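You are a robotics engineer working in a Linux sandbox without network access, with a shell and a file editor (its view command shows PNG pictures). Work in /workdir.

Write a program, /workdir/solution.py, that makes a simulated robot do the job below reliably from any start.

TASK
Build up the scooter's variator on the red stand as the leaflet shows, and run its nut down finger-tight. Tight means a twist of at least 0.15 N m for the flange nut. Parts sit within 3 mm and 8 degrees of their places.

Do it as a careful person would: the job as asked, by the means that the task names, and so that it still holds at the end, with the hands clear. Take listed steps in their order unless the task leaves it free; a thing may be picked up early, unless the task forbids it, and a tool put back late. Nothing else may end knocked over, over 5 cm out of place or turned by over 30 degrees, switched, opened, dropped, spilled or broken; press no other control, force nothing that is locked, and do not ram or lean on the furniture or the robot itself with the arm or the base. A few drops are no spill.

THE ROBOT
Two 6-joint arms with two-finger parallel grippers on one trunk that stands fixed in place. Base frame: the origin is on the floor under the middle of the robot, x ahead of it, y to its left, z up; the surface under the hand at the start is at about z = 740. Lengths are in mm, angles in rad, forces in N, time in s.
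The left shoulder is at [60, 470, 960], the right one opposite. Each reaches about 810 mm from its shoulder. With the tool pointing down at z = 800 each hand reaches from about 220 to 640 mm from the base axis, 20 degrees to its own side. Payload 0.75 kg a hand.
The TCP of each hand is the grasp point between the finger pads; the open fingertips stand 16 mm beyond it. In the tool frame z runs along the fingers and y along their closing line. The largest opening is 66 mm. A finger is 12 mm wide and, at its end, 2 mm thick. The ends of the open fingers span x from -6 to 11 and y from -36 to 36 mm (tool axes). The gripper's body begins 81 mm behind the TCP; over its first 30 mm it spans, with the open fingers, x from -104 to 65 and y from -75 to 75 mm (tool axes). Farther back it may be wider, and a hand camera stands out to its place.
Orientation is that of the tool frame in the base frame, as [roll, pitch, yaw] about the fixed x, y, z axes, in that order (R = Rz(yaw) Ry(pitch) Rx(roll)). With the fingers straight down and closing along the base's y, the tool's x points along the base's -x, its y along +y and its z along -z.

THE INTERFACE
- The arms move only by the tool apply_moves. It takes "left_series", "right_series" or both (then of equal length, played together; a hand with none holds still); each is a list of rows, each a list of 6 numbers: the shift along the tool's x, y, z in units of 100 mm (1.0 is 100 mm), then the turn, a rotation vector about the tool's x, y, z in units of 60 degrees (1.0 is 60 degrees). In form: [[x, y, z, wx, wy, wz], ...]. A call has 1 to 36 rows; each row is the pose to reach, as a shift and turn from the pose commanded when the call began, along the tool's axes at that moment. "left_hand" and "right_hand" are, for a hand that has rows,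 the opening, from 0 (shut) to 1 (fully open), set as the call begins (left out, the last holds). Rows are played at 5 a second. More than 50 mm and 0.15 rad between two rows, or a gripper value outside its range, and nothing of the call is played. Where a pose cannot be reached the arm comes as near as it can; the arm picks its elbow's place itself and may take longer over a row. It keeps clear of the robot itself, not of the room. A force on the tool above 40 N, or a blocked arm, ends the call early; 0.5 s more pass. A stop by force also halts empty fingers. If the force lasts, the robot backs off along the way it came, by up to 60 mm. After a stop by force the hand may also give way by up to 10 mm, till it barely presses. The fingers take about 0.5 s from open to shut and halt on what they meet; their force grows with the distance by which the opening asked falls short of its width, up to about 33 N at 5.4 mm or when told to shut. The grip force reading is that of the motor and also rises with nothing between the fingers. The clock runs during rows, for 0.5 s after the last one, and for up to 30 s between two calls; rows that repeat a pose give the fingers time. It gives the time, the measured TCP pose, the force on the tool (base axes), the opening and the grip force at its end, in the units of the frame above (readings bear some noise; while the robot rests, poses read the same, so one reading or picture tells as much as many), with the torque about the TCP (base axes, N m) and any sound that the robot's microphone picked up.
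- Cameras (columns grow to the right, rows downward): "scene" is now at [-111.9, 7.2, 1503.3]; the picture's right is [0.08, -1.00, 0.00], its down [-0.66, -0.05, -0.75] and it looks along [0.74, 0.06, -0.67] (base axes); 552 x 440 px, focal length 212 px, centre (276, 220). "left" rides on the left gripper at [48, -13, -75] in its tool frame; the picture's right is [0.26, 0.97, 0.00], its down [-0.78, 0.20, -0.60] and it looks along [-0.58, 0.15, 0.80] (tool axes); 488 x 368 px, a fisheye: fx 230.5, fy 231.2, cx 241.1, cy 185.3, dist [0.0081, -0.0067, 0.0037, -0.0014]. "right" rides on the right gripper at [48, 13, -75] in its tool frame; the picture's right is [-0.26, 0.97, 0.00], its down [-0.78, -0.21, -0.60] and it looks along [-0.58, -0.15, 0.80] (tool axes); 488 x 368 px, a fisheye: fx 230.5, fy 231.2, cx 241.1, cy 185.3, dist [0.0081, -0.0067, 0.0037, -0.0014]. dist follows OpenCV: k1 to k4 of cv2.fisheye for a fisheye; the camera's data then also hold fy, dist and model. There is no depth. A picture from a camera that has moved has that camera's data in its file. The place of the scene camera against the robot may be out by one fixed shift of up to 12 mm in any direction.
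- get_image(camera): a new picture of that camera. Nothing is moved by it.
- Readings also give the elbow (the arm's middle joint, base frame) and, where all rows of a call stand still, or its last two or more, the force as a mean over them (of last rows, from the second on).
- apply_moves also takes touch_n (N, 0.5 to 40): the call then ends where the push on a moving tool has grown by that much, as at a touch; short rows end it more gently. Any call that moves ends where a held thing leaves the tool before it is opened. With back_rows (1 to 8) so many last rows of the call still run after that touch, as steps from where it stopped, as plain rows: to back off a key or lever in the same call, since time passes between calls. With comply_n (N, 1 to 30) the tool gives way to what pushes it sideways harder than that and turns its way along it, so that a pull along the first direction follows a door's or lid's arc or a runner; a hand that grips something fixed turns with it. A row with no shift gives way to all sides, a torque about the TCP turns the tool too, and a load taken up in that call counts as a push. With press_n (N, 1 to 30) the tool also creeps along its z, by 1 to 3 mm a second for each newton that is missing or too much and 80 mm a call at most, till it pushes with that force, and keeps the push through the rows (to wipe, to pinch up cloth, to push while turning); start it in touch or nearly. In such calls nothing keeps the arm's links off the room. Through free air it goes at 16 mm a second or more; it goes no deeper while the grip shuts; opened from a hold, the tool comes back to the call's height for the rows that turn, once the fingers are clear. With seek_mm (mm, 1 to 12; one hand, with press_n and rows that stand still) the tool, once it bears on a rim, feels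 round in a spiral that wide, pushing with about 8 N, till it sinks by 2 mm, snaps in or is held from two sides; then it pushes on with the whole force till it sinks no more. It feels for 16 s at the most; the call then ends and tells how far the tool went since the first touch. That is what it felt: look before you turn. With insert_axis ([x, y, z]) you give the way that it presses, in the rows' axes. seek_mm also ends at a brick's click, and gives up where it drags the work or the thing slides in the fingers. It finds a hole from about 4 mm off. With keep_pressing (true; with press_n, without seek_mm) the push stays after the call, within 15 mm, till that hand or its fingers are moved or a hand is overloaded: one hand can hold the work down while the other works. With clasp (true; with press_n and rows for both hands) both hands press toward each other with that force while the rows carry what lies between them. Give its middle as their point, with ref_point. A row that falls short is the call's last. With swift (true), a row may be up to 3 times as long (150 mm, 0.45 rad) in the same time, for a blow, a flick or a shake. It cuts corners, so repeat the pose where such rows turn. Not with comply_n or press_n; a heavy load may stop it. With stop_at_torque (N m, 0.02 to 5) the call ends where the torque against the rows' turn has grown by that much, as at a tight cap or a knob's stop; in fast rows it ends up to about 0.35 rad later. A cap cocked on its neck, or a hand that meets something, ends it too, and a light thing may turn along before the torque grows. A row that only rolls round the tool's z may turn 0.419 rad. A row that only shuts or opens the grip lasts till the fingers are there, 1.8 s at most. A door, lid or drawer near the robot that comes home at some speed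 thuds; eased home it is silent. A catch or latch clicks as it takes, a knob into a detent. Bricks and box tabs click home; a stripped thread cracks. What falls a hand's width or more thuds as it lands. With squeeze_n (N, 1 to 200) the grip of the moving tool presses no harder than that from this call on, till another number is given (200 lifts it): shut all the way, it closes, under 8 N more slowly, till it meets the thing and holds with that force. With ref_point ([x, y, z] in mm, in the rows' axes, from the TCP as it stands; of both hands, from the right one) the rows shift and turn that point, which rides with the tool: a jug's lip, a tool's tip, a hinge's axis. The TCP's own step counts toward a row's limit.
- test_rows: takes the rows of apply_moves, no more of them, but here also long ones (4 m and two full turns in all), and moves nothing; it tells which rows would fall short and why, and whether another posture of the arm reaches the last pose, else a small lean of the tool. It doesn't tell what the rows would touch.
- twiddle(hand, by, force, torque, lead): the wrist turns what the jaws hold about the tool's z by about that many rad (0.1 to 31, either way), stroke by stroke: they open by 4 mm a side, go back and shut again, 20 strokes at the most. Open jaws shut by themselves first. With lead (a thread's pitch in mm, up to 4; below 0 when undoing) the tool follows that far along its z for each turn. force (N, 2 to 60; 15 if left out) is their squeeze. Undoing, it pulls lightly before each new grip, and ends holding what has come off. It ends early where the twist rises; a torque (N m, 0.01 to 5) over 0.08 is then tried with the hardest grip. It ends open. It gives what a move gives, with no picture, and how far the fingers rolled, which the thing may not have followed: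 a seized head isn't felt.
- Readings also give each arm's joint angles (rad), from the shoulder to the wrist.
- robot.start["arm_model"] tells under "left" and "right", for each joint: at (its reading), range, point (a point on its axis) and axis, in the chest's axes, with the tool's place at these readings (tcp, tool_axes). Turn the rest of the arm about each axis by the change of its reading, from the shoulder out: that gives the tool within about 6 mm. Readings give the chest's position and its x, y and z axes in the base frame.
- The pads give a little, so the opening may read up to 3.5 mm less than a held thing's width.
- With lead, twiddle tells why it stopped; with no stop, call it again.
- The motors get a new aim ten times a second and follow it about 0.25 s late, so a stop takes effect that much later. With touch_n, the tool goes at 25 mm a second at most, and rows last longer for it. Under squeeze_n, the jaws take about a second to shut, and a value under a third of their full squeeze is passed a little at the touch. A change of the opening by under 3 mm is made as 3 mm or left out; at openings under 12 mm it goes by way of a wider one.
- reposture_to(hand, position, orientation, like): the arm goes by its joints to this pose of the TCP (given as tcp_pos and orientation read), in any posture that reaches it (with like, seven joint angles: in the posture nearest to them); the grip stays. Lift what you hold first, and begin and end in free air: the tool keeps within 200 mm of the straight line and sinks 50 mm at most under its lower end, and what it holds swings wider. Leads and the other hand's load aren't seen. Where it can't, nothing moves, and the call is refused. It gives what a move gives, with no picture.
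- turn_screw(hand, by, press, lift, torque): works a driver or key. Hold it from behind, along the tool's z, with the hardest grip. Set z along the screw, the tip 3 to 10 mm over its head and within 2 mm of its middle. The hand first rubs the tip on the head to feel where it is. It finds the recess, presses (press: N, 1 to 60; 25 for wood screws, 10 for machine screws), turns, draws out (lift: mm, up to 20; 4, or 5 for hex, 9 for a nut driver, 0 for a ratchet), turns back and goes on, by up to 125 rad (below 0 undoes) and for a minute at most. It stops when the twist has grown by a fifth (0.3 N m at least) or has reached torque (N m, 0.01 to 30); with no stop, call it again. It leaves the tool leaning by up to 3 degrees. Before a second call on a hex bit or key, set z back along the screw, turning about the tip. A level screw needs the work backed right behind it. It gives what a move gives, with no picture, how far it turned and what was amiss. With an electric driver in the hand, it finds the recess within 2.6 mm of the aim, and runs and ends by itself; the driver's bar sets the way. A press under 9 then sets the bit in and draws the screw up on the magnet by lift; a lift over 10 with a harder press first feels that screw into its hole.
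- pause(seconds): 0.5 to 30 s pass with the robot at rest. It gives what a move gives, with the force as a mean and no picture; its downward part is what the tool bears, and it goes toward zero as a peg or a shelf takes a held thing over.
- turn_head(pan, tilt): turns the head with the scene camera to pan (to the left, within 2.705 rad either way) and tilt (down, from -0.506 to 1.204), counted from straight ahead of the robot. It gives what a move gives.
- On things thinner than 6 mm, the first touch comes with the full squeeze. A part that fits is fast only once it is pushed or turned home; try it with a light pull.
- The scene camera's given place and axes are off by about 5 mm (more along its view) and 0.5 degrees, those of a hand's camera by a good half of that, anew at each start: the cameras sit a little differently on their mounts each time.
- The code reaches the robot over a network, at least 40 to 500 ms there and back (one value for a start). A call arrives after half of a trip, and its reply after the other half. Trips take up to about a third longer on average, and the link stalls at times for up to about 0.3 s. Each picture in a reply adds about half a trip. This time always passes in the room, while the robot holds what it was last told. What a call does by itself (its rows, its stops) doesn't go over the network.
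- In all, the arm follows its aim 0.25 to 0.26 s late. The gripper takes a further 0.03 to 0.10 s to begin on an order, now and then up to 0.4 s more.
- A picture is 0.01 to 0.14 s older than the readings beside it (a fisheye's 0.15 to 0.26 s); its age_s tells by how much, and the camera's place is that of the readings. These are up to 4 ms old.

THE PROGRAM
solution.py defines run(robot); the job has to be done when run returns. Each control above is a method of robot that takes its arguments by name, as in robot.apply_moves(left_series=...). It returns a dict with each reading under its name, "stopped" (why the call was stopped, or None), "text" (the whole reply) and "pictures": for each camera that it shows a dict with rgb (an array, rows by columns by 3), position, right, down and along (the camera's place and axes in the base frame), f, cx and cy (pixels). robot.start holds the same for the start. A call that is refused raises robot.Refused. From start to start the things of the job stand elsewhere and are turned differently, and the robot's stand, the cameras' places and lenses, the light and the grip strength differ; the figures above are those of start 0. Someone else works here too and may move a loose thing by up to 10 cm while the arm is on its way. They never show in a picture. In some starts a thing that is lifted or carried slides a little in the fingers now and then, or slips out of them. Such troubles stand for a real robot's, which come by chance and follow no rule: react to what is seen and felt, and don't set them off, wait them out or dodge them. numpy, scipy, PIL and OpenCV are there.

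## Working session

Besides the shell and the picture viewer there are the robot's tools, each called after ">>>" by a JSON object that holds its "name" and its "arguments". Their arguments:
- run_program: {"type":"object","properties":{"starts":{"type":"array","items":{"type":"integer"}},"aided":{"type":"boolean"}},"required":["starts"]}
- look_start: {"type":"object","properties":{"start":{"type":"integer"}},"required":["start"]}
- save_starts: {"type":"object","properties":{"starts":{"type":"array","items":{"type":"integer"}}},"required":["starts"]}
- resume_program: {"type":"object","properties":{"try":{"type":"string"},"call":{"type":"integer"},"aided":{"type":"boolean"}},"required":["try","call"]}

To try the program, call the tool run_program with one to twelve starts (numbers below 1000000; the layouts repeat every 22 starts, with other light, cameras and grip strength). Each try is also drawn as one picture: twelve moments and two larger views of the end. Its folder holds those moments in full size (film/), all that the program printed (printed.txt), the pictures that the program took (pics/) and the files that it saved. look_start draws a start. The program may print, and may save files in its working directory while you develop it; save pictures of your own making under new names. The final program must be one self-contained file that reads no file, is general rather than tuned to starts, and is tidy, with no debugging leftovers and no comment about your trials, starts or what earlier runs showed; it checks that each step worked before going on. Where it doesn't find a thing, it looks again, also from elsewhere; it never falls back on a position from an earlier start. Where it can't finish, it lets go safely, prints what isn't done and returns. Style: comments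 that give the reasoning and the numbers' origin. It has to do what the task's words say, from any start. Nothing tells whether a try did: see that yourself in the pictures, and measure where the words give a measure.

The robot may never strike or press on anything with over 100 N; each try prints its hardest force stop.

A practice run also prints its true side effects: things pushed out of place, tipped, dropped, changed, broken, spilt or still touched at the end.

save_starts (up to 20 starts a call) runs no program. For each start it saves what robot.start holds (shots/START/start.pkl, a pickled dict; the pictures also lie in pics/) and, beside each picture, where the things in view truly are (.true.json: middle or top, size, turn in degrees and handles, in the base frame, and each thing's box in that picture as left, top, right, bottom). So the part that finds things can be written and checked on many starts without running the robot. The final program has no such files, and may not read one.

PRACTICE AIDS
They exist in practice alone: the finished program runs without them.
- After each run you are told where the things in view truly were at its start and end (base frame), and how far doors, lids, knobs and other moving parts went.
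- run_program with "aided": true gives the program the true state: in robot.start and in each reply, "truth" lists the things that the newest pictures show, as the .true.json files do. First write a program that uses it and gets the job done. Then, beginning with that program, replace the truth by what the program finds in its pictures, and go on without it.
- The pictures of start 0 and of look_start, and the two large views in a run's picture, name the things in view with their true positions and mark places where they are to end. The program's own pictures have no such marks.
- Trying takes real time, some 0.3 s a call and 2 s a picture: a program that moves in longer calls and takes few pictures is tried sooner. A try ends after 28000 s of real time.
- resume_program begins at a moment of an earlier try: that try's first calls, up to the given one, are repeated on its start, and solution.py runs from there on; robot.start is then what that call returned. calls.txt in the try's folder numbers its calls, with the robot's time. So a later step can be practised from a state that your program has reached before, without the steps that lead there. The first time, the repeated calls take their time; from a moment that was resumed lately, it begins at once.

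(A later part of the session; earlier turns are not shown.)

```bash
cd /workdir && cat src/b_shape.py src/d_view.py src/f_colour.py src/g_bench.py
```

```text
# ---------------------------------------------------------------- solid models

class Shape:
    """A union of convex blocks and of tubes round z, with points along the edges that show."""

    def __init__(self, spacing):
        self.spacing = spacing
        self.blocks, self.tubes, self.outlines, self.far_rims = [], [], [], []
        self.corners = np.zeros((0, 3))
        self.points, self.tangents = np.zeros((0, 3)), np.zeros((0, 3))

    @property
    def radius(self):
        return np.linalg.norm(self.corners, axis=1).max()

    def block(self, corners, T=np.eye(4)):
        corners = carry(T, corners)
        self.blocks.append(np.unique(ConvexHull(corners).equations.round(6), axis=0))
        self.corners = np.r_[self.corners, corners]

    def box(self, xs, ys, zs, T=np.eye(4)):
        self.block(list(itertools.product(xs, ys, zs)), T)

    def tube(self, r_in, r_out, z0, z1, outline=None):
        """outline: the stretch of z over which the tube's side shows against what is behind."""
        self.tubes.append((r_in, r_out, z0, z1))
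        self.corners = np.r_[self.corners, ring(r_out, z0, 16), ring(r_out, z1, 16)]
        if outline:
            self.outlines.append((r_out, *outline))

    def line(self, *path, T=np.eye(4)):
        path = carry(T, path)
        for a, b in zip(path[:-1], path[1:]):
            n = max(1, round(norm(b - a) / self.spacing))
            self.points = np.r_[self.points, a + np.outer((np.arange(n) + 0.5) / n, b - a)]
            self.tangents = np.r_[self.tangents, np.tile(unit(b - a), (n, 1))]

    def circle(self, r, z, far_only=False):
        """far_only: a soft edge that shows only as the outline of the end that faces away."""
        points = ring(r, z, max(8, round(2 * PI * r / self.spacing)))
        tangents = unit(np.cross(UP, points))
        if far_only:
            self.far_rims.append((z, points, tangents))
        else:
            self.points, self.tangents = np.r_[self.points, points], np.r_[self.tangents, tangents]

    def distance(self, points):
        """A lower bound on each point's distance from the solid; negative inside it."""
        near = np.full(len(points), np.inf)
        for planes in self.blocks:
            near = np.minimum(near, (planes[:, :3] @ points.T + planes[:, 3:]).max(0))
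        r, z = np.hypot(points[:, 0], points[:, 1]), points[:, 2]
        for r_in, r_out, z0, z1 in self.tubes:
            bore = r_in - r if r_in else -r_out - r
            near = np.minimum(near, np.max([bore, r - r_out, z0 - z, z - z1], 0))
        return near

    def reach(self, eye, rays):
        """How far each ray from eye runs before it meets the solid (inf for a miss)."""
        near = np.full(len(rays), np.inf)
        for planes in self.blocks:
            slope = planes[:, :3] @ rays.T + 1e-12
            t = -(planes[:, :3] @ eye + planes[:, 3])[:, None] / slope
            enter = np.where(slope < 0, t, 0).max(0)
            leave = np.where(slope > 0, t, np.inf).min(0)
            near = np.where(enter < leave, np.minimum(near, enter), near)
        a = rays[:, 0] ** 2 + rays[:, 1] ** 2 + 1e-12
        mid = -(rays[:, :2] @ eye[:2]) / a
        miss = eye[0] ** 2 + eye[1] ** 2 - a * mid ** 2
        for r_in, r_out, z0, z1 in self.tubes:
            t0, t1 = (z0 - eye[2]) / (rays[:, 2] + 1e-12), (z1 - eye[2]) / (rays[:, 2] + 1e-12)
            outer = np.sqrt(np.maximum(r_out ** 2 - miss, 0) / a)
            inner = np.sqrt(np.maximum(r_in ** 2 - miss, 0) / a)
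            enter = np.maximum(np.minimum(t0, t1), mid - outer)
            leave = np.minimum(np.maximum(t0, t1), mid + outer)
            enter = np.where(np.abs(enter - mid) < inner, mid + inner, enter)
            near = np.where((enter < leave) & (enter > 0), np.minimum(near, enter), near)
        return near

    def edges(self, eye):
        """Edge points and their directions, with the tubes' outlines as seen from eye."""
        points, tangents = [self.points], [self.tangents]
        for z, rim, along in self.far_rims:
            if (eye[2] - z) * z < 0:
                points.append(rim)
                tangents.append(along)
        for r, z0, z1 in self.outlines:
            if norm(eye[:2]) > 1.3 * r:
                zs = np.linspace(z0, z1, max(2, round((z1 - z0) / self.spacing)))
                for side in (-1, 1):
                    a = heading(eye) + side * np.arccos(r / norm(eye[:2]))
                    points.append(np.array([r * np.cos(a), r * np.sin(a), 0]) + np.outer(zs, UP))
                    tangents.append(np.tile(UP, (len(zs), 1)))
        return np.concatenate(points), np.concatenate(tangents)


def ring(r, z, n):
    a = np.arange(n) * 2 * PI / n
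    return np.c_[r * np.cos(a), r * np.sin(a), np.full(n, z)]


# ---------------------------------------------------------------- pictures

class View:
    """A picture, its camera's pose T, and the solids (shape, pose) known to stand in the way."""

    def __init__(self, picture, T, screens=()):
        self.rgb = np.asarray(picture["rgb"], np.float32)
        self.f = np.array([picture["f"], picture.get("fy", picture["f"])])
        self.c = np.array([picture["cx"], picture["cy"]])
        self.dist = picture.get("dist")
        self.T, self.screens = T, list(screens)
        self.grains = {}

    @property
    def eye(self):
        return self.T[:3, 3]

    def bend(self, angle):
        k, a2 = self.dist, angle * angle
        return 1 + a2 * (k[0] + a2 * (k[1] + a2 * (k[2] + a2 * k[3])))

    def pixel(self, points):
        c = (np.asarray(points, float) - self.eye) @ self.T[:3, :3]
        if self.dist is None:
            return c[..., :2] / c[..., 2:] * self.f + self.c
        r = np.hypot(c[..., 0], c[..., 1]) + 1e-9
        angle = np.arctan2(r, c[..., 2])
        return c[..., :2] * (angle * self.bend(angle) / r)[..., None] * self.f + self.c

    def ray(self, uv):
        m = (np.asarray(uv, float) - self.c) / self.f
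        r = np.linalg.norm(m, axis=-1, keepdims=True) + 1e-9
        angle = np.arctan(r) if self.dist is None else r / self.bend(r / self.bend(r))
        return np.concatenate([m * np.sin(angle) / r, np.cos(angle)], -1) @ self.T[:3, :3].T

    def on_level(self, uv, z):
        d = self.ray(uv)
        return self.eye + d * ((z - self.eye[2]) / np.minimum(d[..., 2:], -1e-3))

    def inside(self, uv, margin=4):
        """In the frame, and within the fisheye's lit circle (1.08 rad from its axis)."""
        size = np.array(self.rgb.shape[1::-1])
        ok = ((uv >= margin) & (uv <= size - 1 - margin)).all(-1)
        if self.dist is not None:
            ok &= np.linalg.norm(uv - self.c, axis=-1) < 1.08 * self.f[0] - margin
        return ok

    def reach(self, rays, solids):
        near = np.full(len(rays), np.inf)
        for shape, T in solids:
            d = T[:3, 3] - self.eye
            close = np.flatnonzero(d @ d - np.maximum(rays @ d, 0) ** 2 < shape.radius ** 2)
            if len(close):
                hits = shape.reach(carry(inv(T), self.eye), rays[close] @ T[:3, :3])
                near[close] = np.minimum(near[close], hits)
        return near

    def sees(self, points, solids=()):
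        d = points - self.eye
        length = np.linalg.norm(d, axis=1)
        near = self.reach(d / length[:, None], self.screens + list(solids))
        return (near > length - 0.7) & self.inside(self.pixel(points))

    def edges(self, shape, T):
        """The edge points of a posed shape that show, and their directions, in its own frame."""
        points, tangents = shape.edges(carry(inv(T), self.eye))
        world = carry(T, points)
        keep = np.flatnonzero(self.sees(world, [(shape, T)]))
        # An edge within 2.5 px of something in front of it would be mixed up with that outline.
        uv, normal = self.across(world[keep], tangents[keep] @ T[:3, :3].T)
        length = np.linalg.norm(world[keep] - self.eye, axis=1)
        free = np.ones(len(keep), bool)
        for side in (-2.5, 2.5):
            free &= self.reach(self.ray(uv + side * normal), self.screens) > length - 2
        return points[keep[free]], tangents[keep[free]]

    def across(self, points, tangents):
        """Pixels of edge points and the unit vectors across the edges there."""
        uv = self.pixel(points)
        along = unit(self.pixel(points + 0.1 * tangents) - uv)
        return uv, np.c_[along[:, 1], -along[:, 0]]

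    def steps(self, uv, normal, span):
        """Offsets across each edge, and the colour step per pixel at each offset."""
        offsets = np.arange(-span - 1, span + 1.01, 0.5)
        grid = uv[:, None] + offsets[None, :, None] * normal[:, None]
        along = (normal[:, ::-1] * [1, -1])[:, None]
        colour = sum(sample(self.rgb, grid + k * along) for k in (-0.8, 0, 0.8)) / 3
        step = np.linalg.norm(colour[:, 2:] - colour[:, :-2], axis=-1)
        return offsets[1:-1], step

    def grain(self, blur):
        """The direction of the edges near each pixel, as cosine and sine of twice its angle."""
        if blur not in self.grains:
            soft = cv2.GaussianBlur(self.rgb, (0, 0), 0.7)
            gx, gy = (cv2.Sobel(soft, -1, *d, scale=1 / 8) for d in ((1, 0), (0, 1)))
            xx, yy, xy = (gx * gx).sum(2), (gy * gy).sum(2), (gx * gy).sum(2)
            # Steps well over 5 grey levels a pixel all count alike.
            field = np.dstack([xx - yy, 2 * xy]) / (xx + yy + 5 ** 2)[..., None]
            self.grains[blur] = cv2.GaussianBlur(field, (0, 0), blur)
        return self.grains[blur]

    def find_edges(self, uv, normal, span):
        """Offset of the likeliest colour step across each edge, and how clear it is (0 to 1)."""
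        offsets, step = self.steps(uv, normal, span)
        a, b, c = step[:, :-2], step[:, 1:-1], step[:, 2:]
        liking = np.sqrt(b) * np.exp(-1.2 * (offsets[1:-1] / span) ** 2) * ((b >= a) & (b > c))
        pick = np.arange(len(uv)), liking.argmax(1)
        a, b, c = a[pick], b[pick], c[pick]
        found = offsets[1:-1][pick[1]] + 0.25 * (a - c) / np.minimum(a - 2 * b + c, -1e-6)
        # The grain alone gives steps of up to about 4 grey levels.
        return found, np.clip((b - 4) / 12, 0, 1) * (liking[pick] > 0)


def sample(image, uv):
    uv = np.asarray(uv, np.float32)
    if uv.size == 0:
        return np.zeros(uv.shape[:-1] + image.shape[2:], np.float32)
    grid = uv.reshape(len(uv), -1, 2)
    out = cv2.remap(image, grid, None, cv2.INTER_CUBIC, borderMode=cv2.BORDER_REPLICATE)
    return out.reshape(uv.shape[:-1] + image.shape[2:])


def spread(mm, degrees, T=np.eye(4)):
    """Information matrix of a pose known to so many mm and degrees along the axes of T."""
    sigma = np.r_[np.broadcast_to(mm, 3), np.broadcast_to(degrees, 3) * DEG]
    axes = np.kron(np.eye(2), T[:3, :3])
    return axes @ np.diag(sigma ** -2.0) @ axes.T


class Fit:
    """A fitted pose T, the information that the pictures gave on it, and how well they agree."""

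    def __init__(self, T, information, agree, count):
        self.T, self.information, self.agree, self.count = T, information, agree, count


def fit_edges(views, shape, T, prior, spans=(6, 4, 3, 2, 2), expected=None):
    """Pull a shape's edges onto the colour steps near them, held back by a prior on its pose."""
    expected = T if expected is None else expected
    for i, span in enumerate(spans):
        if i % 2 == 0:
            shown = [view.edges(shape, T) for view in views]
        rows, offsets, clear = [], [], []
        for view, (points, tangents) in zip(views, shown):
            world = carry(T, points)
            uv, normal = view.across(world, tangents @ T[:3, :3].T)
            offset, weight = view.find_edges(uv, normal, span)
            push = np.stack([((view.pixel(world + 0.1 * e) - uv) * normal).sum(1) / 0.1
                             for e in np.eye(3)], 1)
            rows.append(np.c_[push, np.cross(world - T[:3, 3], push)])
            offsets.append(offset)
            clear.append(weight)
        J, offset, clear = map(np.concatenate, (rows, offsets, clear))
        d, scale = np.zeros(6), 0.2 * span + 0.1
        for _ in range(4):
            # Neighbouring edge points err alike, so each counts as good to 0.7 px only.
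            weight = clear / (1 + ((offset - J @ d) / scale) ** 2) ** 2 / 0.7 ** 2
            information = J.T @ (J * weight[:, None])
            d = np.linalg.solve(information + prior, J.T @ (weight * offset) + prior @ gap(expected, T))
        T = nudge(T, d)
    agree = (clear * (np.abs(offset - J @ d) < 0.8)).sum() / max(len(offset), 1)
    return Fit(T, information, agree, len(offset))


def likeness(view, shape, poses, blur):
    """How well the shape's edges run along the picture's at each of some neighbouring poses."""
    poses = np.array(poses)
    middle = poses[len(poses) // 2]
    points, tangents = view.edges(shape, middle)
    if len(points) < 8:
        return np.zeros(len(poses))
    keep = np.unique(np.linspace(0, len(points) - 1, 220).astype(int))
    points, tangents = points[keep], tangents[keep]
    normal = view.across(carry(middle, points), tangents @ middle[:3, :3].T)[1]
    doubled = np.c_[normal[:, 0] ** 2 - normal[:, 1] ** 2, 2 * normal[:, 0] * normal[:, 1]]
    uv = view.pixel(np.einsum("kij,nj->kni", poses[:, :3, :3], points) + poses[:, None, :3, 3])
    field = cv2.remap(view.grain(blur), uv.astype(np.float32), None, cv2.INTER_LINEAR)
    return (field * doubled).sum((1, 2)) / len(points)


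def sweep(view, shape, T, angle, step=2.5):
    """The best pose among those that turn T about the eye by up to angle, in steps of pixels."""
    n = int(np.ceil(angle * view.f[0] / step))
    towards = unit(T[:3, 3] - view.eye)
    a = unit(np.cross(towards, view.T[:3, 0]))
    grid = np.mgrid[-n:n + 1, -n:n + 1].reshape(2, -1).T * step / view.f[0]
    turns = Rotation.from_rotvec(grid @ np.array([a, np.cross(towards, a)])).as_matrix()
    poses = np.tile(np.eye(4), (len(grid), 1, 1))
    poses[:, :3, :3] = turns @ T[:3, :3]
    poses[:, :3, 3] = turns @ (T[:3, 3] - view.eye) + view.eye
    score = likeness(view, shape, poses, 0.6 * step)
    return poses[score.argmax()], score.max()


# ---------------------------------------------------------------- colours

class Colours:
    """The pixels of a hand camera's picture, sorted by their colour against the bench mat's."""

    def __init__(self, view):
        soft = cv2.GaussianBlur(view.rgb, (0, 0), 0.7)
        logs = np.log(soft + 8)
        red, blue, light = logs[..., 0] - logs[..., 1], logs[..., 2] - logs[..., 1], soft[..., 1]
        rows, columns = np.indices(light.shape)
        uv = np.dstack([columns, rows])
        self.rays = view.ray(uv[::2, ::2])
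        self.view = view
        self.open = view.inside(uv, 2) & ~self.covered(view.screens, 2)
        # The mat is the only large blue thing; ratios to it cancel the camera's colour cast.
        bluish = self.open & (blue - red > 0.2) & (light > 60)
        if bluish.sum() > 3000 or view.arm.mat is None:
            view.arm.mat = [np.median(c[bluish]) for c in (red, blue, light)]
        red, blue, light = red - view.arm.mat[0], blue - view.arm.mat[1], light / view.arm.mat[2]
        self.light = light
        # Measured (red, blue) against the mat: wood (0.38, -0.4), rollers and brass (0.45, -0.8
        # to -1.4), slides (-0.3, -0.7), the stand's foot (1.2, -0.1), steel (0.2, -0.07).
        self.mat = self.open & (red < 0.1) & (blue > -0.15) & (light > 0.35)
        self.wood = self.open & (red > 0.29) & (red < 0.62) & (blue < -0.27) & (blue > -0.66)
        self.masks = {
            "yellow": (red > 0.15) & (blue < -0.72) & (red + blue < -0.28) & (light > 0.2),
            "green": (red < 0.1) & (blue < -0.22) & (red + blue < -0.42),
            "grey": (red > 0.1) & (red < 0.31) & (blue > -0.22) & (blue < 0.1),
            "red": (red > 0.75) & (blue > -0.4) & (light > 0.15)}
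        for mask in self.masks.values():
            mask &= self.open

    def covered(self, solids, grow=0):
        """The pixels behind which some solids lie, and so many pixels round them."""
        hit = np.isfinite(self.view.reach(self.rays.reshape(-1, 3), solids))
        hit = np.kron(hit.reshape(self.rays.shape[:2]), np.ones((2, 2), np.uint8))
        return cv2.dilate(hit, np.ones((2 * grow + 1,) * 2, np.uint8)) > 0

    def blobs(self, mask, z):
        """Each patch of a mask: its middle at height z, its area there (mm2), its pixels."""
        count, labels, stats, centres = cv2.connectedComponentsWithStats(mask.astype(np.uint8))
        for i in range(1, count):
            if stats[i, cv2.CC_STAT_AREA] >= 12:
                p = self.view.on_level(centres[i], z)
                scale = norm(p - self.view.eye) / self.view.f[0]
                yield p, stats[i, cv2.CC_STAT_AREA] * scale ** 2, labels == i


# ---------------------------------------------------------------- the bench and what is on it

BOARD = TABLE + 9  # top of the two parts boards
CLOTH = TABLE + 45  # folds of the duster
CELL = 3.0
GRID = np.mgrid[230:800:CELL, -600:600:CELL].transpose(1, 2, 0)
COLOUR = {"boss": "grey", "plate": "grey", "roller": "yellow", "nut": "yellow", "slide": "green"}
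LUMP = Shape(3.0)  # stands in for a small thing that has not been looked at closely
LUMP.tube(0, 14, -12, 12)


class Part:
    def __init__(self, colour, T, kind=None):
        self.colour, self.T, self.kind = colour, T, kind
        self.failures = self.laid = 0

    @property
    def p(self):
        return self.T[:3, 3]

    @property
    def solid(self):
        return SHAPES.get(self.kind, LUMP), self.T


@functools.lru_cache(None)
def gripper_points(opening):
    """Points on the gripper (tool frame) and the room each needs beyond the fingertips'."""
    points = []
    for back in 0, 2, 4.5, 8, 12, 17, 24, 32, 41, 51, 62, 77:
        xs = np.linspace(-1.2 - 0.36 * back, 8.5 + 0.21 * back + 6 * (back > 55), 5)
        ys = opening / 2 + np.linspace(0.08 * back, min(2.8 + 0.42 * back, 27), 3)
        points += itertools.product(xs, np.r_[ys, -ys], [15.7 - back])
    # The body as the task gives it, the camera in front of it and the wrist behind it.
    points += itertools.product(np.linspace(-104, 65, 13), np.linspace(-75, 75, 11), [-81])
    points += itertools.product(np.linspace(-104, 65, 7), np.linspace(-75, 75, 7), [-111])
    points += itertools.product((35, 48, 61), (-28, -14, 0, 14, 28), [-68])
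    points = np.r_[np.array(points), ring(50, -140, 16), ring(50, -175, 16)]
    return points, np.clip((8 - points[:, 2]) / 20, 0, 4)


class Bench:
    def __init__(self):
        self.stand = None
        self.fitted = []  # (kind, pose in the stand's frame) of what is already built in
        self.parts = []
        self.heights = np.full(GRID.shape[:2], TABLE)
        self.fixtures = []  # the leaflet, once it is seen

    def floor(self, points):
        cell = np.round((np.asarray(points)[..., :2] - GRID[0, 0]) / CELL).astype(int)
        cell = np.clip(cell, 0, np.array(self.heights.shape) - 1)
        return self.heights[cell[..., 0], cell[..., 1]]

    def floors(self, p, radius):
        """The levels that a thing at p may be resting on."""
        return np.unique(np.minimum(self.floor(p + ring(radius, 0, 12)), BOARD))

    def assembly(self):
        if self.stand is None:
            return []
        return [(STAND, self.stand)] + [(SHAPES[kind], self.stand @ T) for kind, T in self.fitted]

    def solids(self, but=None):
        return self.fixtures + self.assembly() + [p.solid for p in self.parts if p is not but]

    def room(self, points, margins, solids):
        """The least distance of some points from everything, less their margins."""
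        floor = self.floor(points)
        # Pegs and rails stand up to 8 mm over the boards; only fingertips are let that low.
        room = points[:, 2] - floor - 2 * margins * (floor == BOARD)
        for shape, T in solids:
            near = np.flatnonzero(((points - T[:3, 3]) ** 2).sum(1) < (shape.radius + 25) ** 2)
            if len(near):
                room[near] = np.minimum(room[near], shape.distance(carry(inv(T), points[near])))
        return (room - margins).min()

    def clearance(self, tool, opening, solids=None, held=None):
        points, margins = gripper_points(round(opening))
        if held:
            corners = carry(held[1], held[0].corners)
            points, margins = np.r_[points, corners], np.r_[margins, np.zeros(len(corners))]
        return self.room(carry(tool, points), margins, self.solids() if solids is None else solids)

    def chart(self, pictures):
        """Map the boards and the duster from pictures sorted by colour."""
        cells = np.dstack([GRID, np.full(GRID.shape[:2], BOARD)])
        mat, wood, cloth = np.zeros((3, *GRID.shape[:2]))
        for colours in pictures:
            view = colours.view
            uv = view.pixel(cells).astype(np.float32)
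            near = np.linalg.norm(cells - view.eye, axis=-1) < 420
            free = ~colours.covered(self.fixtures + self.assembly(), 2)
            yellow = np.zeros_like(free)
            for _, area, pixels in colours.blobs(colours.masks["yellow"], BOARD):
                if area > 1800:  # more than three rollers side by side
                    yellow |= pixels
            for votes, mask in (mat, colours.mat), (wood, colours.wood), (cloth, yellow):
                votes += near * cv2.remap((mask & free).astype(np.uint8), uv, None, cv2.INTER_NEAREST)
        self.heights[:] = TABLE
        for votes, height in (wood - mat - cloth, BOARD), (cloth - mat - wood, CLOTH):
            mask = ndimage.binary_opening(votes > 0, iterations=2).astype(np.uint8)
            for outline in cv2.findContours(mask, cv2.RETR_EXTERNAL, cv2.CHAIN_APPROX_SIMPLE)[0]:
                # Parts leave holes in a board's picture, but a board is convex.
                outline = cv2.convexHull(outline) if height == BOARD else outline
                if cv2.contourArea(outline) * CELL ** 2 > 1500:
                    cv2.fillPoly(self.heights, [outline], height)

    def find_leaflet(self, pictures):
        """The leaflet stands on the front edge of the one large pale patch behind the stand."""
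        edge = []
        for colours in pictures:
            paper = colours.masks["grey"] & (colours.light > 1.0) & ~colours.covered(self.assembly(), 3)
            for _, area, pixels in colours.blobs(ndimage.binary_opening(paper, iterations=2), TABLE):
                x, y, _ = colours.view.on_level(np.argwhere(pixels)[:, ::-1], TABLE).T
                for strip in range(-450, 450, 10):
                    near = x[(np.abs(y - strip) < 5) & (x > 560) & (x < 850)]
                    if area > 20000 and len(near) > 5:
                        edge.append((near.min(), strip))
        if len(edge) > 20:
            x, y = np.array(edge).T
            front = np.percentile(x, 8)
            ends = np.percentile(y[x < front + 40], [1, 99]) + [-12, 12]
            leaflet = Shape(3.0)  # it leans back by more than 1 in 4
            leaflet.block([(x, y, z) for y in ends for x, z in ((0, 0), (75, 300), (150, 0))])
            self.fixtures = [(leaflet, shift(front, 0, TABLE))]
            print("leaflet", front, ends)  #D

    def in_bounds(self, p):
        return (GRID[0, 0, 0] < p[0] < 780 and abs(p[1]) < 540
                and (self.floor(p + ring(8, 0, 6)) < CLOTH).all())
```

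```bash
cd /workdir && cat src/h_find.py src/i_grasp.py
```

```text
# ---------------------------------------------------------------- finding things in pictures

# The ways each part can rest: which of its own directions points up, and how many quarter
# turns it is from the way it goes in.
RESTS = {"boss": [((0, 0, 1), 0), ((1, 0, 0), 1)],
         "roller": [((1, 0, 0), 0), ((0, 0, 1), 1)],
         "plate": [((0, 0, 1), 0)],
         "nut": [((0, 0, 1), 0), ((0, 1, 0.2), 1), ((0, 0, -1), 2)],
         "slide": [((0, 0, 1), 0), ((1, 0, 0), 1), ((-1, 0, 0), 1), ((0, 1, 0), 1),
                   ((0, -1, 0), 1), ((0, 0, -1), 2)]}
# The turn about its own z after which a part looks the same.
SYMMETRY = {"boss": 0, "roller": 0, "plate": 120 * DEG, "nut": 60 * DEG, "slide": 2 * PI}


def upright(up):
    """The least turn that makes this direction point up."""
    up = unit(up)
    axis = np.cross(up, UP) if abs(up[2]) < 0.9999 else np.array([1.0, 0, 0])
    return turn(unit(axis) * np.arccos(np.clip(up[2], -1, 1)))


def attitudes(kind, ups, step):
    """All the different looks of a part with one of these directions up, step apart."""
    for up in ups:
        if abs(unit(up)[2]) > 0.9999:
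            period = SYMMETRY[kind]
        else:
            period = PI if SYMMETRY[kind] == 0 and up[2] == 0 else 2 * PI
        for yaw in np.arange(0, period + 1e-6 - step / 2 * (period > 0), step):
            yield rz(yaw) @ upright(up)


def askew(kind):
    """Directions that may point up when a part leans on something."""
    if SYMMETRY[kind] == 0:
        return [(np.sin(a), 0, np.cos(a)) for a in np.radians([22, 45, 68])]
    if kind == "slide":
        return [up for up in itertools.product((-1, 0, 1), repeat=3) if np.abs(up).sum() > 1]
    tilts = [11] if kind == "plate" else [22, 45]
    turns = np.arange(0, SYMMETRY[kind] - 0.01, 30 * DEG)
    return [(np.sin(a) * np.cos(b), np.sin(a) * np.sin(b), np.cos(a))
            for a in np.radians(tilts) for b in turns]


def foot(shape, T):
    """How far a posed shape reaches below its origin."""
    return -(shape.corners @ T[2, :3]).min()


def overlap(colours, kind, T):
    """The share of the part's outline, and of the band round it, that has the right colour."""
    if kind == "boss":  # it mirrors whatever is round it
        return 1.0
    view, shape = colours.view, SHAPES[kind]
    uv = view.pixel(carry(T, shape.corners))
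    low = np.maximum(uv.min(0).astype(int) - 4, 0)
    high = np.minimum(uv.max(0).astype(int) + 6, view.rgb.shape[1::-1])
    if (high - low < 3).any():
        return 0.0
    window = np.s_[low[1]:high[1], low[0]:high[0]]
    rays = view.ray(np.dstack(np.mgrid[window][::-1]).reshape(-1, 2))
    hit = np.isfinite(view.reach(rays, [(shape, T)])).reshape(high[::-1] - low[::-1])
    hit, mask = map(ndimage.binary_fill_holes, (hit, colours.masks[COLOUR[kind]][window]))
    counted = ndimage.binary_dilation(hit, iterations=4) & colours.open[window]
    return (hit & mask & counted).sum() / (((hit | mask) & counted).sum() + 10)


def refit(colours, kind, T, prior, spans=(4, 3, 3, 2, 2)):
    """The fit near T, with a score from 0 to 1 for edges and colour together."""
    fit = fit_edges([colours.view], SHAPES[kind], T, prior, spans)
    fit.kind = kind
    fit.score = fit.agree * overlap(colours, kind, fit.T) * min(fit.count / 30, 1)
    return fit


def hypotheses(colours, kind, uv, floors, ups, loose, keep=6):
    """The best fits of a part that shows at pixel uv and touches one of these floors."""
    view, shape = colours.view, SHAPES[kind]
    found = []
    for R in attitudes(kind, ups, 8 * DEG if kind == "plate" else 20 * DEG):
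        for floor in floors:
            z = floor + foot(shape, R)
            T = pose(view.on_level(uv, z)) @ R
            # A patch's middle is off the part's by up to half the part's size.
            angle = (0.7 if kind == "boss" else 0.3) * shape.radius / norm(T[:3, 3] - view.eye)
            T, score = sweep(view, shape, T, angle, max(1.5, angle * view.f[0] / 6))
            found.append((score, pose(view.on_level(view.pixel(T[:3, 3]), z), T[:3, :3])))
    found.sort(key=lambda item: -item[0])
    prior = spread((5, 5, 4), (12, 12, 15)) if loose else spread((5, 5, 1.2), (2, 2, 15))
    spans = (6, 5, 4, 3, 2, 2) if loose else (4, 3, 3, 2, 2)
    return [refit(colours, kind, T, prior, spans) for _, T in found[:keep]]


def recognise(colours, kinds, p, bench, thorough=True):
    """What lies at p, and how: fits, best first."""
    uv, fits = colours.view.pixel(p), []
    for kind in kinds:
        floors = bench.floors(p, SHAPES[kind].radius + 3)
        fits += hypotheses(colours, kind, uv, floors, [up for up, _ in RESTS[kind]], kind == "plate")
    if thorough and (len(floors) > 1 or max(fit.score for fit in fits) < 0.6):
        for kind in kinds:
            for fit in hypotheses(colours, kind, uv, floors[:1] + 2, askew(kind), True):
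                fit.score *= 1 if kind == "plate" else 0.92  # the freer fit must earn its place
                fits.append(fit)
    return sorted(fits, key=lambda fit: -fit.score)


def track(colours, kind, T, mm=4.0):
    """The fit of a part that lies within so many millimetres of T, at the same height."""
    view = colours.view
    found = sweep(view, SHAPES[kind], T, mm / norm(T[:3, 3] - view.eye), 1.5)[0]
    T = pose(view.on_level(view.pixel(found[:3, 3]), T[2, 3]), T[:3, :3])
    return refit(colours, kind, T, spread((3, 3, 1.2), (2.5, 2.5, 8)))


def cross_check(pictures, fit):
    """A fit made good in several pictures at once, which also tells its height."""
    joint = fit_edges([colours.view for colours in pictures], SHAPES[fit.kind], fit.T,
                      spread(3, (4, 4, 8)), (5, 4, 3, 3, 2))
    # From one picture to the next the camera's pose errs by about 0.7 mm.
    joint.kind, joint.score = fit.kind, np.mean([
        refit(colours, fit.kind, joint.T, spread(0.7, 1.5), (3, 2, 2)).score for colours in pictures])
    return joint


def alike(a, b):
    """Whether two fits show the same part lying the same way in the same place."""
    if a.kind != b.kind or norm((a.T - b.T)[:3, 3]) > 5:
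        return False
    turns = [gap(a.T @ spin, b.T)[3:] for spin in lookalikes(a.kind)]
    return min(map(norm, turns)) < 25 * DEG


def lookalikes(kind):
    """The turns that leave a part as it was (every 15 degrees, for a round one)."""
    if SYMMETRY[kind]:
        return [rz(a) for a in np.arange(0, 2 * PI - 0.01, SYMMETRY[kind])]
    return [rz(a) @ rx(flip) for a in np.radians(range(0, 360, 15)) for flip in (0, PI)]


def distinct(fits, most=3):
    """The best fits that differ from each other."""
    kept = []
    for fit in sorted(fits, key=lambda fit: -fit.score):
        if len(kept) < most and not any(alike(fit, other) for other in kept):
            kept.append(fit)
    return kept


def levelled(kind, T):
    """A round part's pose spun about its axis till its x is level, as the grasps count from x."""
    if SYMMETRY[kind] or abs(T[2, 2]) > 0.97:
        return T
    x = unit(np.cross(UP, T[:3, 2]))
    return pose(T[:3, 3], np.c_[x, np.cross(T[:3, 2], x), T[:3, 2]])


def patches(colours, bench, colour, but=None):
    """The patches of a colour that nothing known accounts for: middle, area, and if it is whole."""
    known = [solid for solid in bench.solids(but) if solid[0] is not LUMP]
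    mask = colours.masks[colour] & ~colours.covered(known, 3)
    # Grey also arises where wood and mat blur together, but only a pixel or two wide.
    if colour == "grey":
        mask = cv2.morphologyEx(mask.astype(np.uint8), cv2.MORPH_OPEN, np.ones((3, 3), np.uint8))
    cut = ndimage.binary_dilation(~colours.open, iterations=2)
    for p, area, pixels in colours.blobs(mask, BOARD + 4):
        if area > 90 and bench.in_bounds(p) and norm(p - colours.view.eye) < 400:
            yield p, area, not (pixels & cut).any()


def note_small_parts(pictures, bench):
    """List the yellow and green things, each where its nearest picture shows it."""
    for colour in "yellow", "green":
        seen = [(norm(p - colours.view.eye), p, colours.view) for colours in pictures
                for p, area, whole in patches(colours, bench, colour) if whole and area < 1800]
        for distance, p, view in sorted(seen, key=lambda item: item[0]):
            if all(norm(np.cross(part.p - view.eye, unit(p - view.eye))) > 11 + 0.02 * distance
                   for part in bench.parts if part.colour == colour):
                p = view.on_level(view.pixel(p), min(bench.floor(p), BOARD) + 8)
                bench.parts.append(Part(colour, pose(p)))


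def forget_missing(colours, bench):
    """Strike off the yellow and green things that a close picture ought to show, and does not."""
    view = colours.view
    for part in list(bench.parts):
        points = part.p + np.r_[ring(4, 0, 6), ring(9, 0, 12)]
        if part.colour != "grey" and norm(part.p - view.eye) < 230 \
                and view.sees(points, bench.solids(part)).all():
            u, v = view.pixel(points).round().astype(int).T
            if colours.open[v, u].all() and not colours.masks[part.colour][v, u].any():
                bench.parts.remove(part)


def note_steel_part(pictures, bench, kind):
    """The plate and the boss are grey like much else, so their edges have to show as well."""
    least, most = (3000, 14000) if kind == "plate" else (90, 1800)
    seen = [(norm(p - colours.view.eye) + 150 * (not whole), p, colours) for colours in pictures
            for p, area, whole in patches(colours, bench, "grey") if least < area < most]
    tried, best = [], (0.25, None)
    for _, p, colours in sorted(seen, key=lambda item: item[0]):
        if sum(norm(p - other) < 25 for other in tried) >= 2 or best[0] > 0.55:
            continue
        tried.append(p)
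        for fit in recognise(colours, [kind], p, bench, kind == "plate")[:2]:
            views = [c.view for c in pictures if norm(c.view.eye - p) < 380
                     and c.view.sees(fit.T[None, :3, 3], bench.assembly())[0]]
            support = sorted(sweep(view, SHAPES[kind], fit.T, 0.012, 1.5)[1] for view in views)
            score = np.sqrt(fit.score * max(sum(support[-3:]), 0) / 3)
            print("  ", kind, P6(fit.T), "%.2f %.2f" % (fit.score, score), np.round(support, 2).tolist())  #D
            best = max(best, (score, fit.T), key=lambda item: item[0])
    if best[1] is not None:
        bench.parts.append(Part("grey", best[1], kind))


def sight_stand(view, T, screens=(), search=0.0):
    """Fit the stand near T; search is how far (rad) it may be off in the picture."""
    view = copy.copy(view)
    view.screens = view.screens + list(screens)
    if not search:
        return fit_edges([view], STAND, T, spread(3, 1.5), (4, 3, 2, 2))
    away = T[:3, 3] - view.eye
    starts = [sweep(view, STAND, pose(farther * search * away) @ T @ rz(a * search), search)
              for a in (-0.5, 0, 0.5) for farther in (-0.3, 0, 0.3)]
    starts.sort(key=lambda item: -item[1])
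    return max((fit_edges([view], STAND, T, spread(15, 5), (6, 4, 4, 3, 3, 2, 2, 2))
                for T, _ in starts[:3]), key=lambda fit: fit.agree)


def discover_stand(colours):
    """The stand's pose from one picture, but for half a turn; None if it does not show."""
    view = colours.view
    red = np.concatenate([np.zeros((0, 2))] + [
        np.argwhere(pixels)[:, ::-1] for p, area, pixels in colours.blobs(colours.masks["red"], TABLE + 11)
        if area > 300 and 250 < p[0] < 720 and abs(p[1]) < 400])
    if len(red) < 150:
        return None
    corners = view.on_level(red, TABLE + 11)[:, :2]
    middle = (np.percentile(corners, 1, 0) + np.percentile(corners, 99, 0)) / 2
    T = shift(*middle, TABLE)
    # Before the arm is calibrated, the bench may seem over a centimetre higher or lower.
    for step, blur in (6, 2.5), (2, 1.2):
        grid = np.mgrid[-13:14, -13:14, -2:3].reshape(3, -1).T * [step, step, 0.8 * step + 2]
        poses = [shift(*d) @ T for d in grid]
        T = poses[likeness(view, ROUND, poses, blur).argmax()]
    T = fit_edges([view], ROUND, T, spread(10, 3), (4, 4, 3, 3)).T
    turns = sorted(((likeness(view, STAND, [T @ rz(a)], 1.5)[0], a)
                    for a in np.radians(range(0, 180, 3))), reverse=True)
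    return max((fit_edges([view], STAND, T @ rz(a), spread(10, 4)) for _, a in turns[:4]),
               key=lambda fit: fit.agree)


# ---------------------------------------------------------------- choosing grasps

PAD = np.array([3.0, 0, 11])  # the spot of the pads that is laid on a part (tool frame)
# Where each part belongs, in the stand's frame.
SEATS = {"boss": [shift(z=33)],
         "roller": [T @ shift(34, 0, 41) @ rx(PI / 2) for T in CHANNELS],
         "plate": [T @ shift(z=59) for T in RIBS],
         "slide": [T @ shift(50, 0, 57.3) for T in RIBS],
         "nut": [shift(z=72)]}
# How far the tool may lean (degrees) as it builds a part in, and how high over the seat it starts.
LEAN = {"boss": 21, "roller": 36, "plate": 11, "slide": 11, "nut": 3}
ENTRY = {"boss": 78, "roller": 30, "plate": 38, "slide": 18, "nut": 25}


def lean(T):
    return np.arccos(np.clip(-T[2, 2], -1, 1)) / DEG


def pinches(kind):
    """Closing direction, point between the pads, width, and whether it serves to build in."""
    x, y, z = np.eye(3)
    across = ring(1, 0, 24)[:12]
    return {"boss": [(a, h * z, 22, h != 0) for a in across for h in (12, 0, -12)],
            "roller": [(z, 0 * z, 15, True)] + [(a, 0 * z, 20, False) for a in across],
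            "plate": [(a, 3.5 * z, 30, True) for a in across],
            "nut": [(a, 2.2 * z, 19, True) for a in across[2::4]],
            "slide": [(y, 5 * z, 20, True), (x, 2 * z, 12, False), (z, 0 * z, 18.8, False)],
            "stand": [(a, 50 * z, 12, False) for a in across]}[kind]


class Grasp:
    """The tool's pose T in the part's frame, and the part's width there."""

    def __init__(self, T, width, builds):
        self.T, self.width, self.builds = T, width, builds


@functools.lru_cache(None)
def grasps(kind):
    found = []
    for closing, point, width, builds in pinches(kind):
        first = -UP if closing[2] == 0 else np.array([1.0, 0, 0])
        for y, angle in itertools.product((closing, -closing), range(0, 360, 5)):
            T = pose(point, np.c_[np.cross(y, first), y, first]) @ ry(angle * DEG)
            # The nut has to lie on the tool's axis, which is what the wrist turns about.
            T = T @ pose(-PAD * [kind != "nut", 1, 1])
            # The boss is built in by the end that is nearer to the hand.
            found.append(Grasp(T, width, builds and (kind != "boss" or T[2, 2] * point[2] < 0)))
    return found


def turns_needed(kind, up):
    """How many quarter turns a part with this direction up is from the way it goes in."""
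    if SYMMETRY[kind] == 0:
        up = np.array([norm(up[:2]), 0, abs(up[2])])
    return max(RESTS[kind], key=lambda rest: unit(rest[0]) @ up)[1] if kind != "nut" else \
        round(np.arccos(np.clip(up[2], -1, 1)) / (PI / 2))


def posture_cost(arm, T, lift):
    """The awkwardness of a tool pose that is also needed so much higher; inf if out of reach."""
    q = arm.joints(T, 0.03)
    if q is None or arm.joints(shift(z=lift) @ T) is None:
        return np.inf
    wrist = T[:3, 3] - WRIST * T[:3, 2]
    if norm((wrist - SHOULDER[arm.hand])[:2]) < 190 or wrist[0] < 170:  # the robot's own body
        return np.inf
    spare = np.minimum(q - LOWEST, HIGHEST - q)
    return 40 * np.maximum(0.3 - spare, 0).sum() + 1.5 * abs(q[5])


def room_cost(room):
    """Under 2.5 mm of room costs more and more; a little less than none is a mere brush."""
    return 3 * max(2.5 - room, 0) ** 2 if room > -4 else np.inf


class Planner:
    """Chooses how to take a part, and where it then goes: to its seat, or to a better place."""

    def __init__(self, bench, arms):
        self.bench, self.arms = bench, arms

    def free_seats(self, kind):
        taken = [T[:3, 3] for other, T in self.bench.fitted if other == kind]
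        return [T for T in SEATS[kind] if all(norm(T[:3, 3] - p) > 15 for p in taken)]

    def seating(self, arm, kind, grasp, solids):
        """The cost of building a part in with this grasp, and its best pose on the stand."""
        options = []
        for seat, spin in itertools.product(self.free_seats(kind), lookalikes(kind)):
            T = self.bench.stand @ seat @ spin @ grasp.T
            if lean(T) < LEAN[kind]:
                cost = posture_cost(arm, T, ENTRY[kind]) + 0.5 * lean(T)
                options.append((cost, seat @ spin, T))
        best = np.inf, None
        for cost, seat, T in sorted(options, key=lambda option: option[0]):
            if cost >= best[0]:
                break
            cost += room_cost(self.bench.clearance(shift(z=2.5) @ T, grasp.width + 4, solids))
            best = min(best, (cost, seat), key=lambda option: option[0])
        return best

    def spots(self, arm, part, keep_clear=()):
        """Bare places on the mat where the hand has room and reaches down upright, best first."""
        size = SHAPES[part.kind].radius
        others = [(T[:2, 3], 95 if shape is STAND else shape.radius)
                  for shape, T in self.bench.solids(part)[len(self.bench.fixtures):]]
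        others += [(p, 95) for p in keep_clear]
        found = []
        for x, y in itertools.product(range(290, 480, 15), range(120, 470, 15)):
            p = np.array([x, arm.side * y, TABLE])
            if norm((p - SHOULDER[arm.hand])[:2]) < 530 and x - size > 245 \
                    and self.bench.floor(p + ring(size + 15, 0, 16)).max() == TABLE:
                room = min([norm(p[:2] - other) - r - size for other, r in others] + [70])
                if room > 22:
                    found.append((0.1 * abs(x - 330) + 0.04 * abs(y - 270) - 0.6 * room, p))
        found.sort(key=lambda item: item[0])
        apart = []
        for _, p in found:
            if len(apart) < 5 and all(norm(p - other) > 40 for other in apart):
                apart.append(p)
        return apart

    def layings(self, kind, grasp):
        """Attitudes in which this grasp can set a part down: cost, turns left, attitude."""
        closing, approach = grasp.T[:3, 1], grasp.T[:3, 2]
        ups = [unit(up) for up, _ in RESTS[kind]]
        if SYMMETRY[kind] == 0:
            side = np.cross(closing, UP) if abs(closing[2]) < 0.7 else approach * [1, 1, 0]
            ups = [UP, -UP, unit(side), -unit(side)]
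        for up in ups:
            if abs(up @ closing) < 0.26 and up @ approach < -0.45:
                R = upright(up)
                angle = lean(R @ grasp.T)
                # Let go up to 12 degrees askew, a part rights itself, and the hand leans less.
                for less in (0, 6, 12) if angle > 25 else (0,):
                    tipped = turn(unit(np.cross((R @ grasp.T)[:3, 2], -UP)) * less * DEG) @ R
                    yield 0.3 * angle + 0.6 * less, turns_needed(kind, up), tipped

    def laying(self, arm, part, grasp, spots, solids, most_turns=2):
        """The cost of setting a part down with this grasp, and its best pose on the mat."""
        best = np.inf, None
        for cost, turns, R in sorted(self.layings(part.kind, grasp), key=lambda o: o[0] + 100 * o[1]):
            if turns > most_turns:
                continue
            height = UP * foot(SHAPES[part.kind], R)
            for (rank, p), yaw in itertools.product(enumerate(spots), range(0, 360, 20)):
                T = pose(p + height) @ rz(yaw * DEG) @ R
                total = cost + 100 * turns + 2 * rank
                if total < best[0]:
                    total += posture_cost(arm, T @ grasp.T, 35)
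                if total < best[0]:
                    total += room_cost(self.bench.clearance(T @ grasp.T, grasp.width + 10, solids))
                best = min(best, (total, T), key=lambda option: option[0])
        return best

    def picks(self, kind, T):
        """The grasps of a part at T that an arm reaches, cheapest first."""
        found = []
        for grasp in grasps(kind):
            tool = T @ grasp.T
            slant = np.arcsin(min(abs(tool[2, 1]), 1)) / DEG
            if lean(tool) < 56 and slant < 46:
                for arm in self.arms:
                    cost = posture_cost(arm, tool, 30) + 0.3 * lean(tool) + 0.6 * slant
                    if cost < np.inf and arm.joints(tool @ shift(z=-30)) is not None:
                        found.append((cost, arm, grasp))
        return sorted(found, key=lambda item: item[0])

    def fit_in(self, T, grasp, solids):
        """The cost of getting the fingers round a part, the grasp as it fits, and the opening."""
        best = np.inf, None, None
        for back, play in itertools.product((0, 1.5, 3), (12, 7)):
            cost = 2.5 * back + 12 - play
            if cost < best[0]:
                shorter = Grasp(grasp.T @ shift(z=-back), grasp.width, grasp.builds)
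                cost += room_cost(min(self.bench.clearance(T @ shorter.T @ shift(z=-away),
                                                           grasp.width + play, solids)
                                      for away in (0, 15)))
                best = min(best, (cost, shorter, grasp.width + play), key=lambda option: option[0])
        return best

    def plan(self, part, build=True, keep_clear=()):
        """Arm, grasp, opening, and whether the part can go straight to its seat; or None."""
        solids = self.bench.solids(part)
        spots = {arm: self.spots(arm, part, keep_clear) for arm in self.arms}
        turns = turns_needed(part.kind, part.T[2, :3])
        # Merely moving a part is no gain when it already lies in a good place.
        most_turns = turns - (build and part.laid >= 2 and turns > 0)
        best = np.inf, None
        picks = self.picks(part.kind, part.T)
        for direct in (True, False) if build and turns == 0 else (False,):
            for cost, arm, grasp in picks:
                if direct and not grasp.builds:
                    continue
                least = 0 if direct else 60 + min(
                    [c + 100 * left for c, left, _ in self.layings(part.kind, grasp)] + [np.inf])
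                if cost + least >= best[0]:
                    continue
                more, grasp, opening = self.fit_in(part.T, grasp, solids)
                if cost + more + least >= best[0]:
                    continue
                if direct:
                    more += self.seating(arm, part.kind, grasp, solids)[0]
                else:
                    more += 60 + self.laying(arm, part, grasp, spots[arm], solids, most_turns)[0]
                best = min(best, (cost + more, (arm, grasp, opening, direct)), key=lambda o: o[0])
        print("plan %s cost %.0f" % (part.kind, best[0]), best[1] and (best[1][0].hand, best[1][1].width, "lean %.0f" % lean(part.T @ best[1][1].T), best[1][2], best[1][3]))  #D
        return best[1]
```

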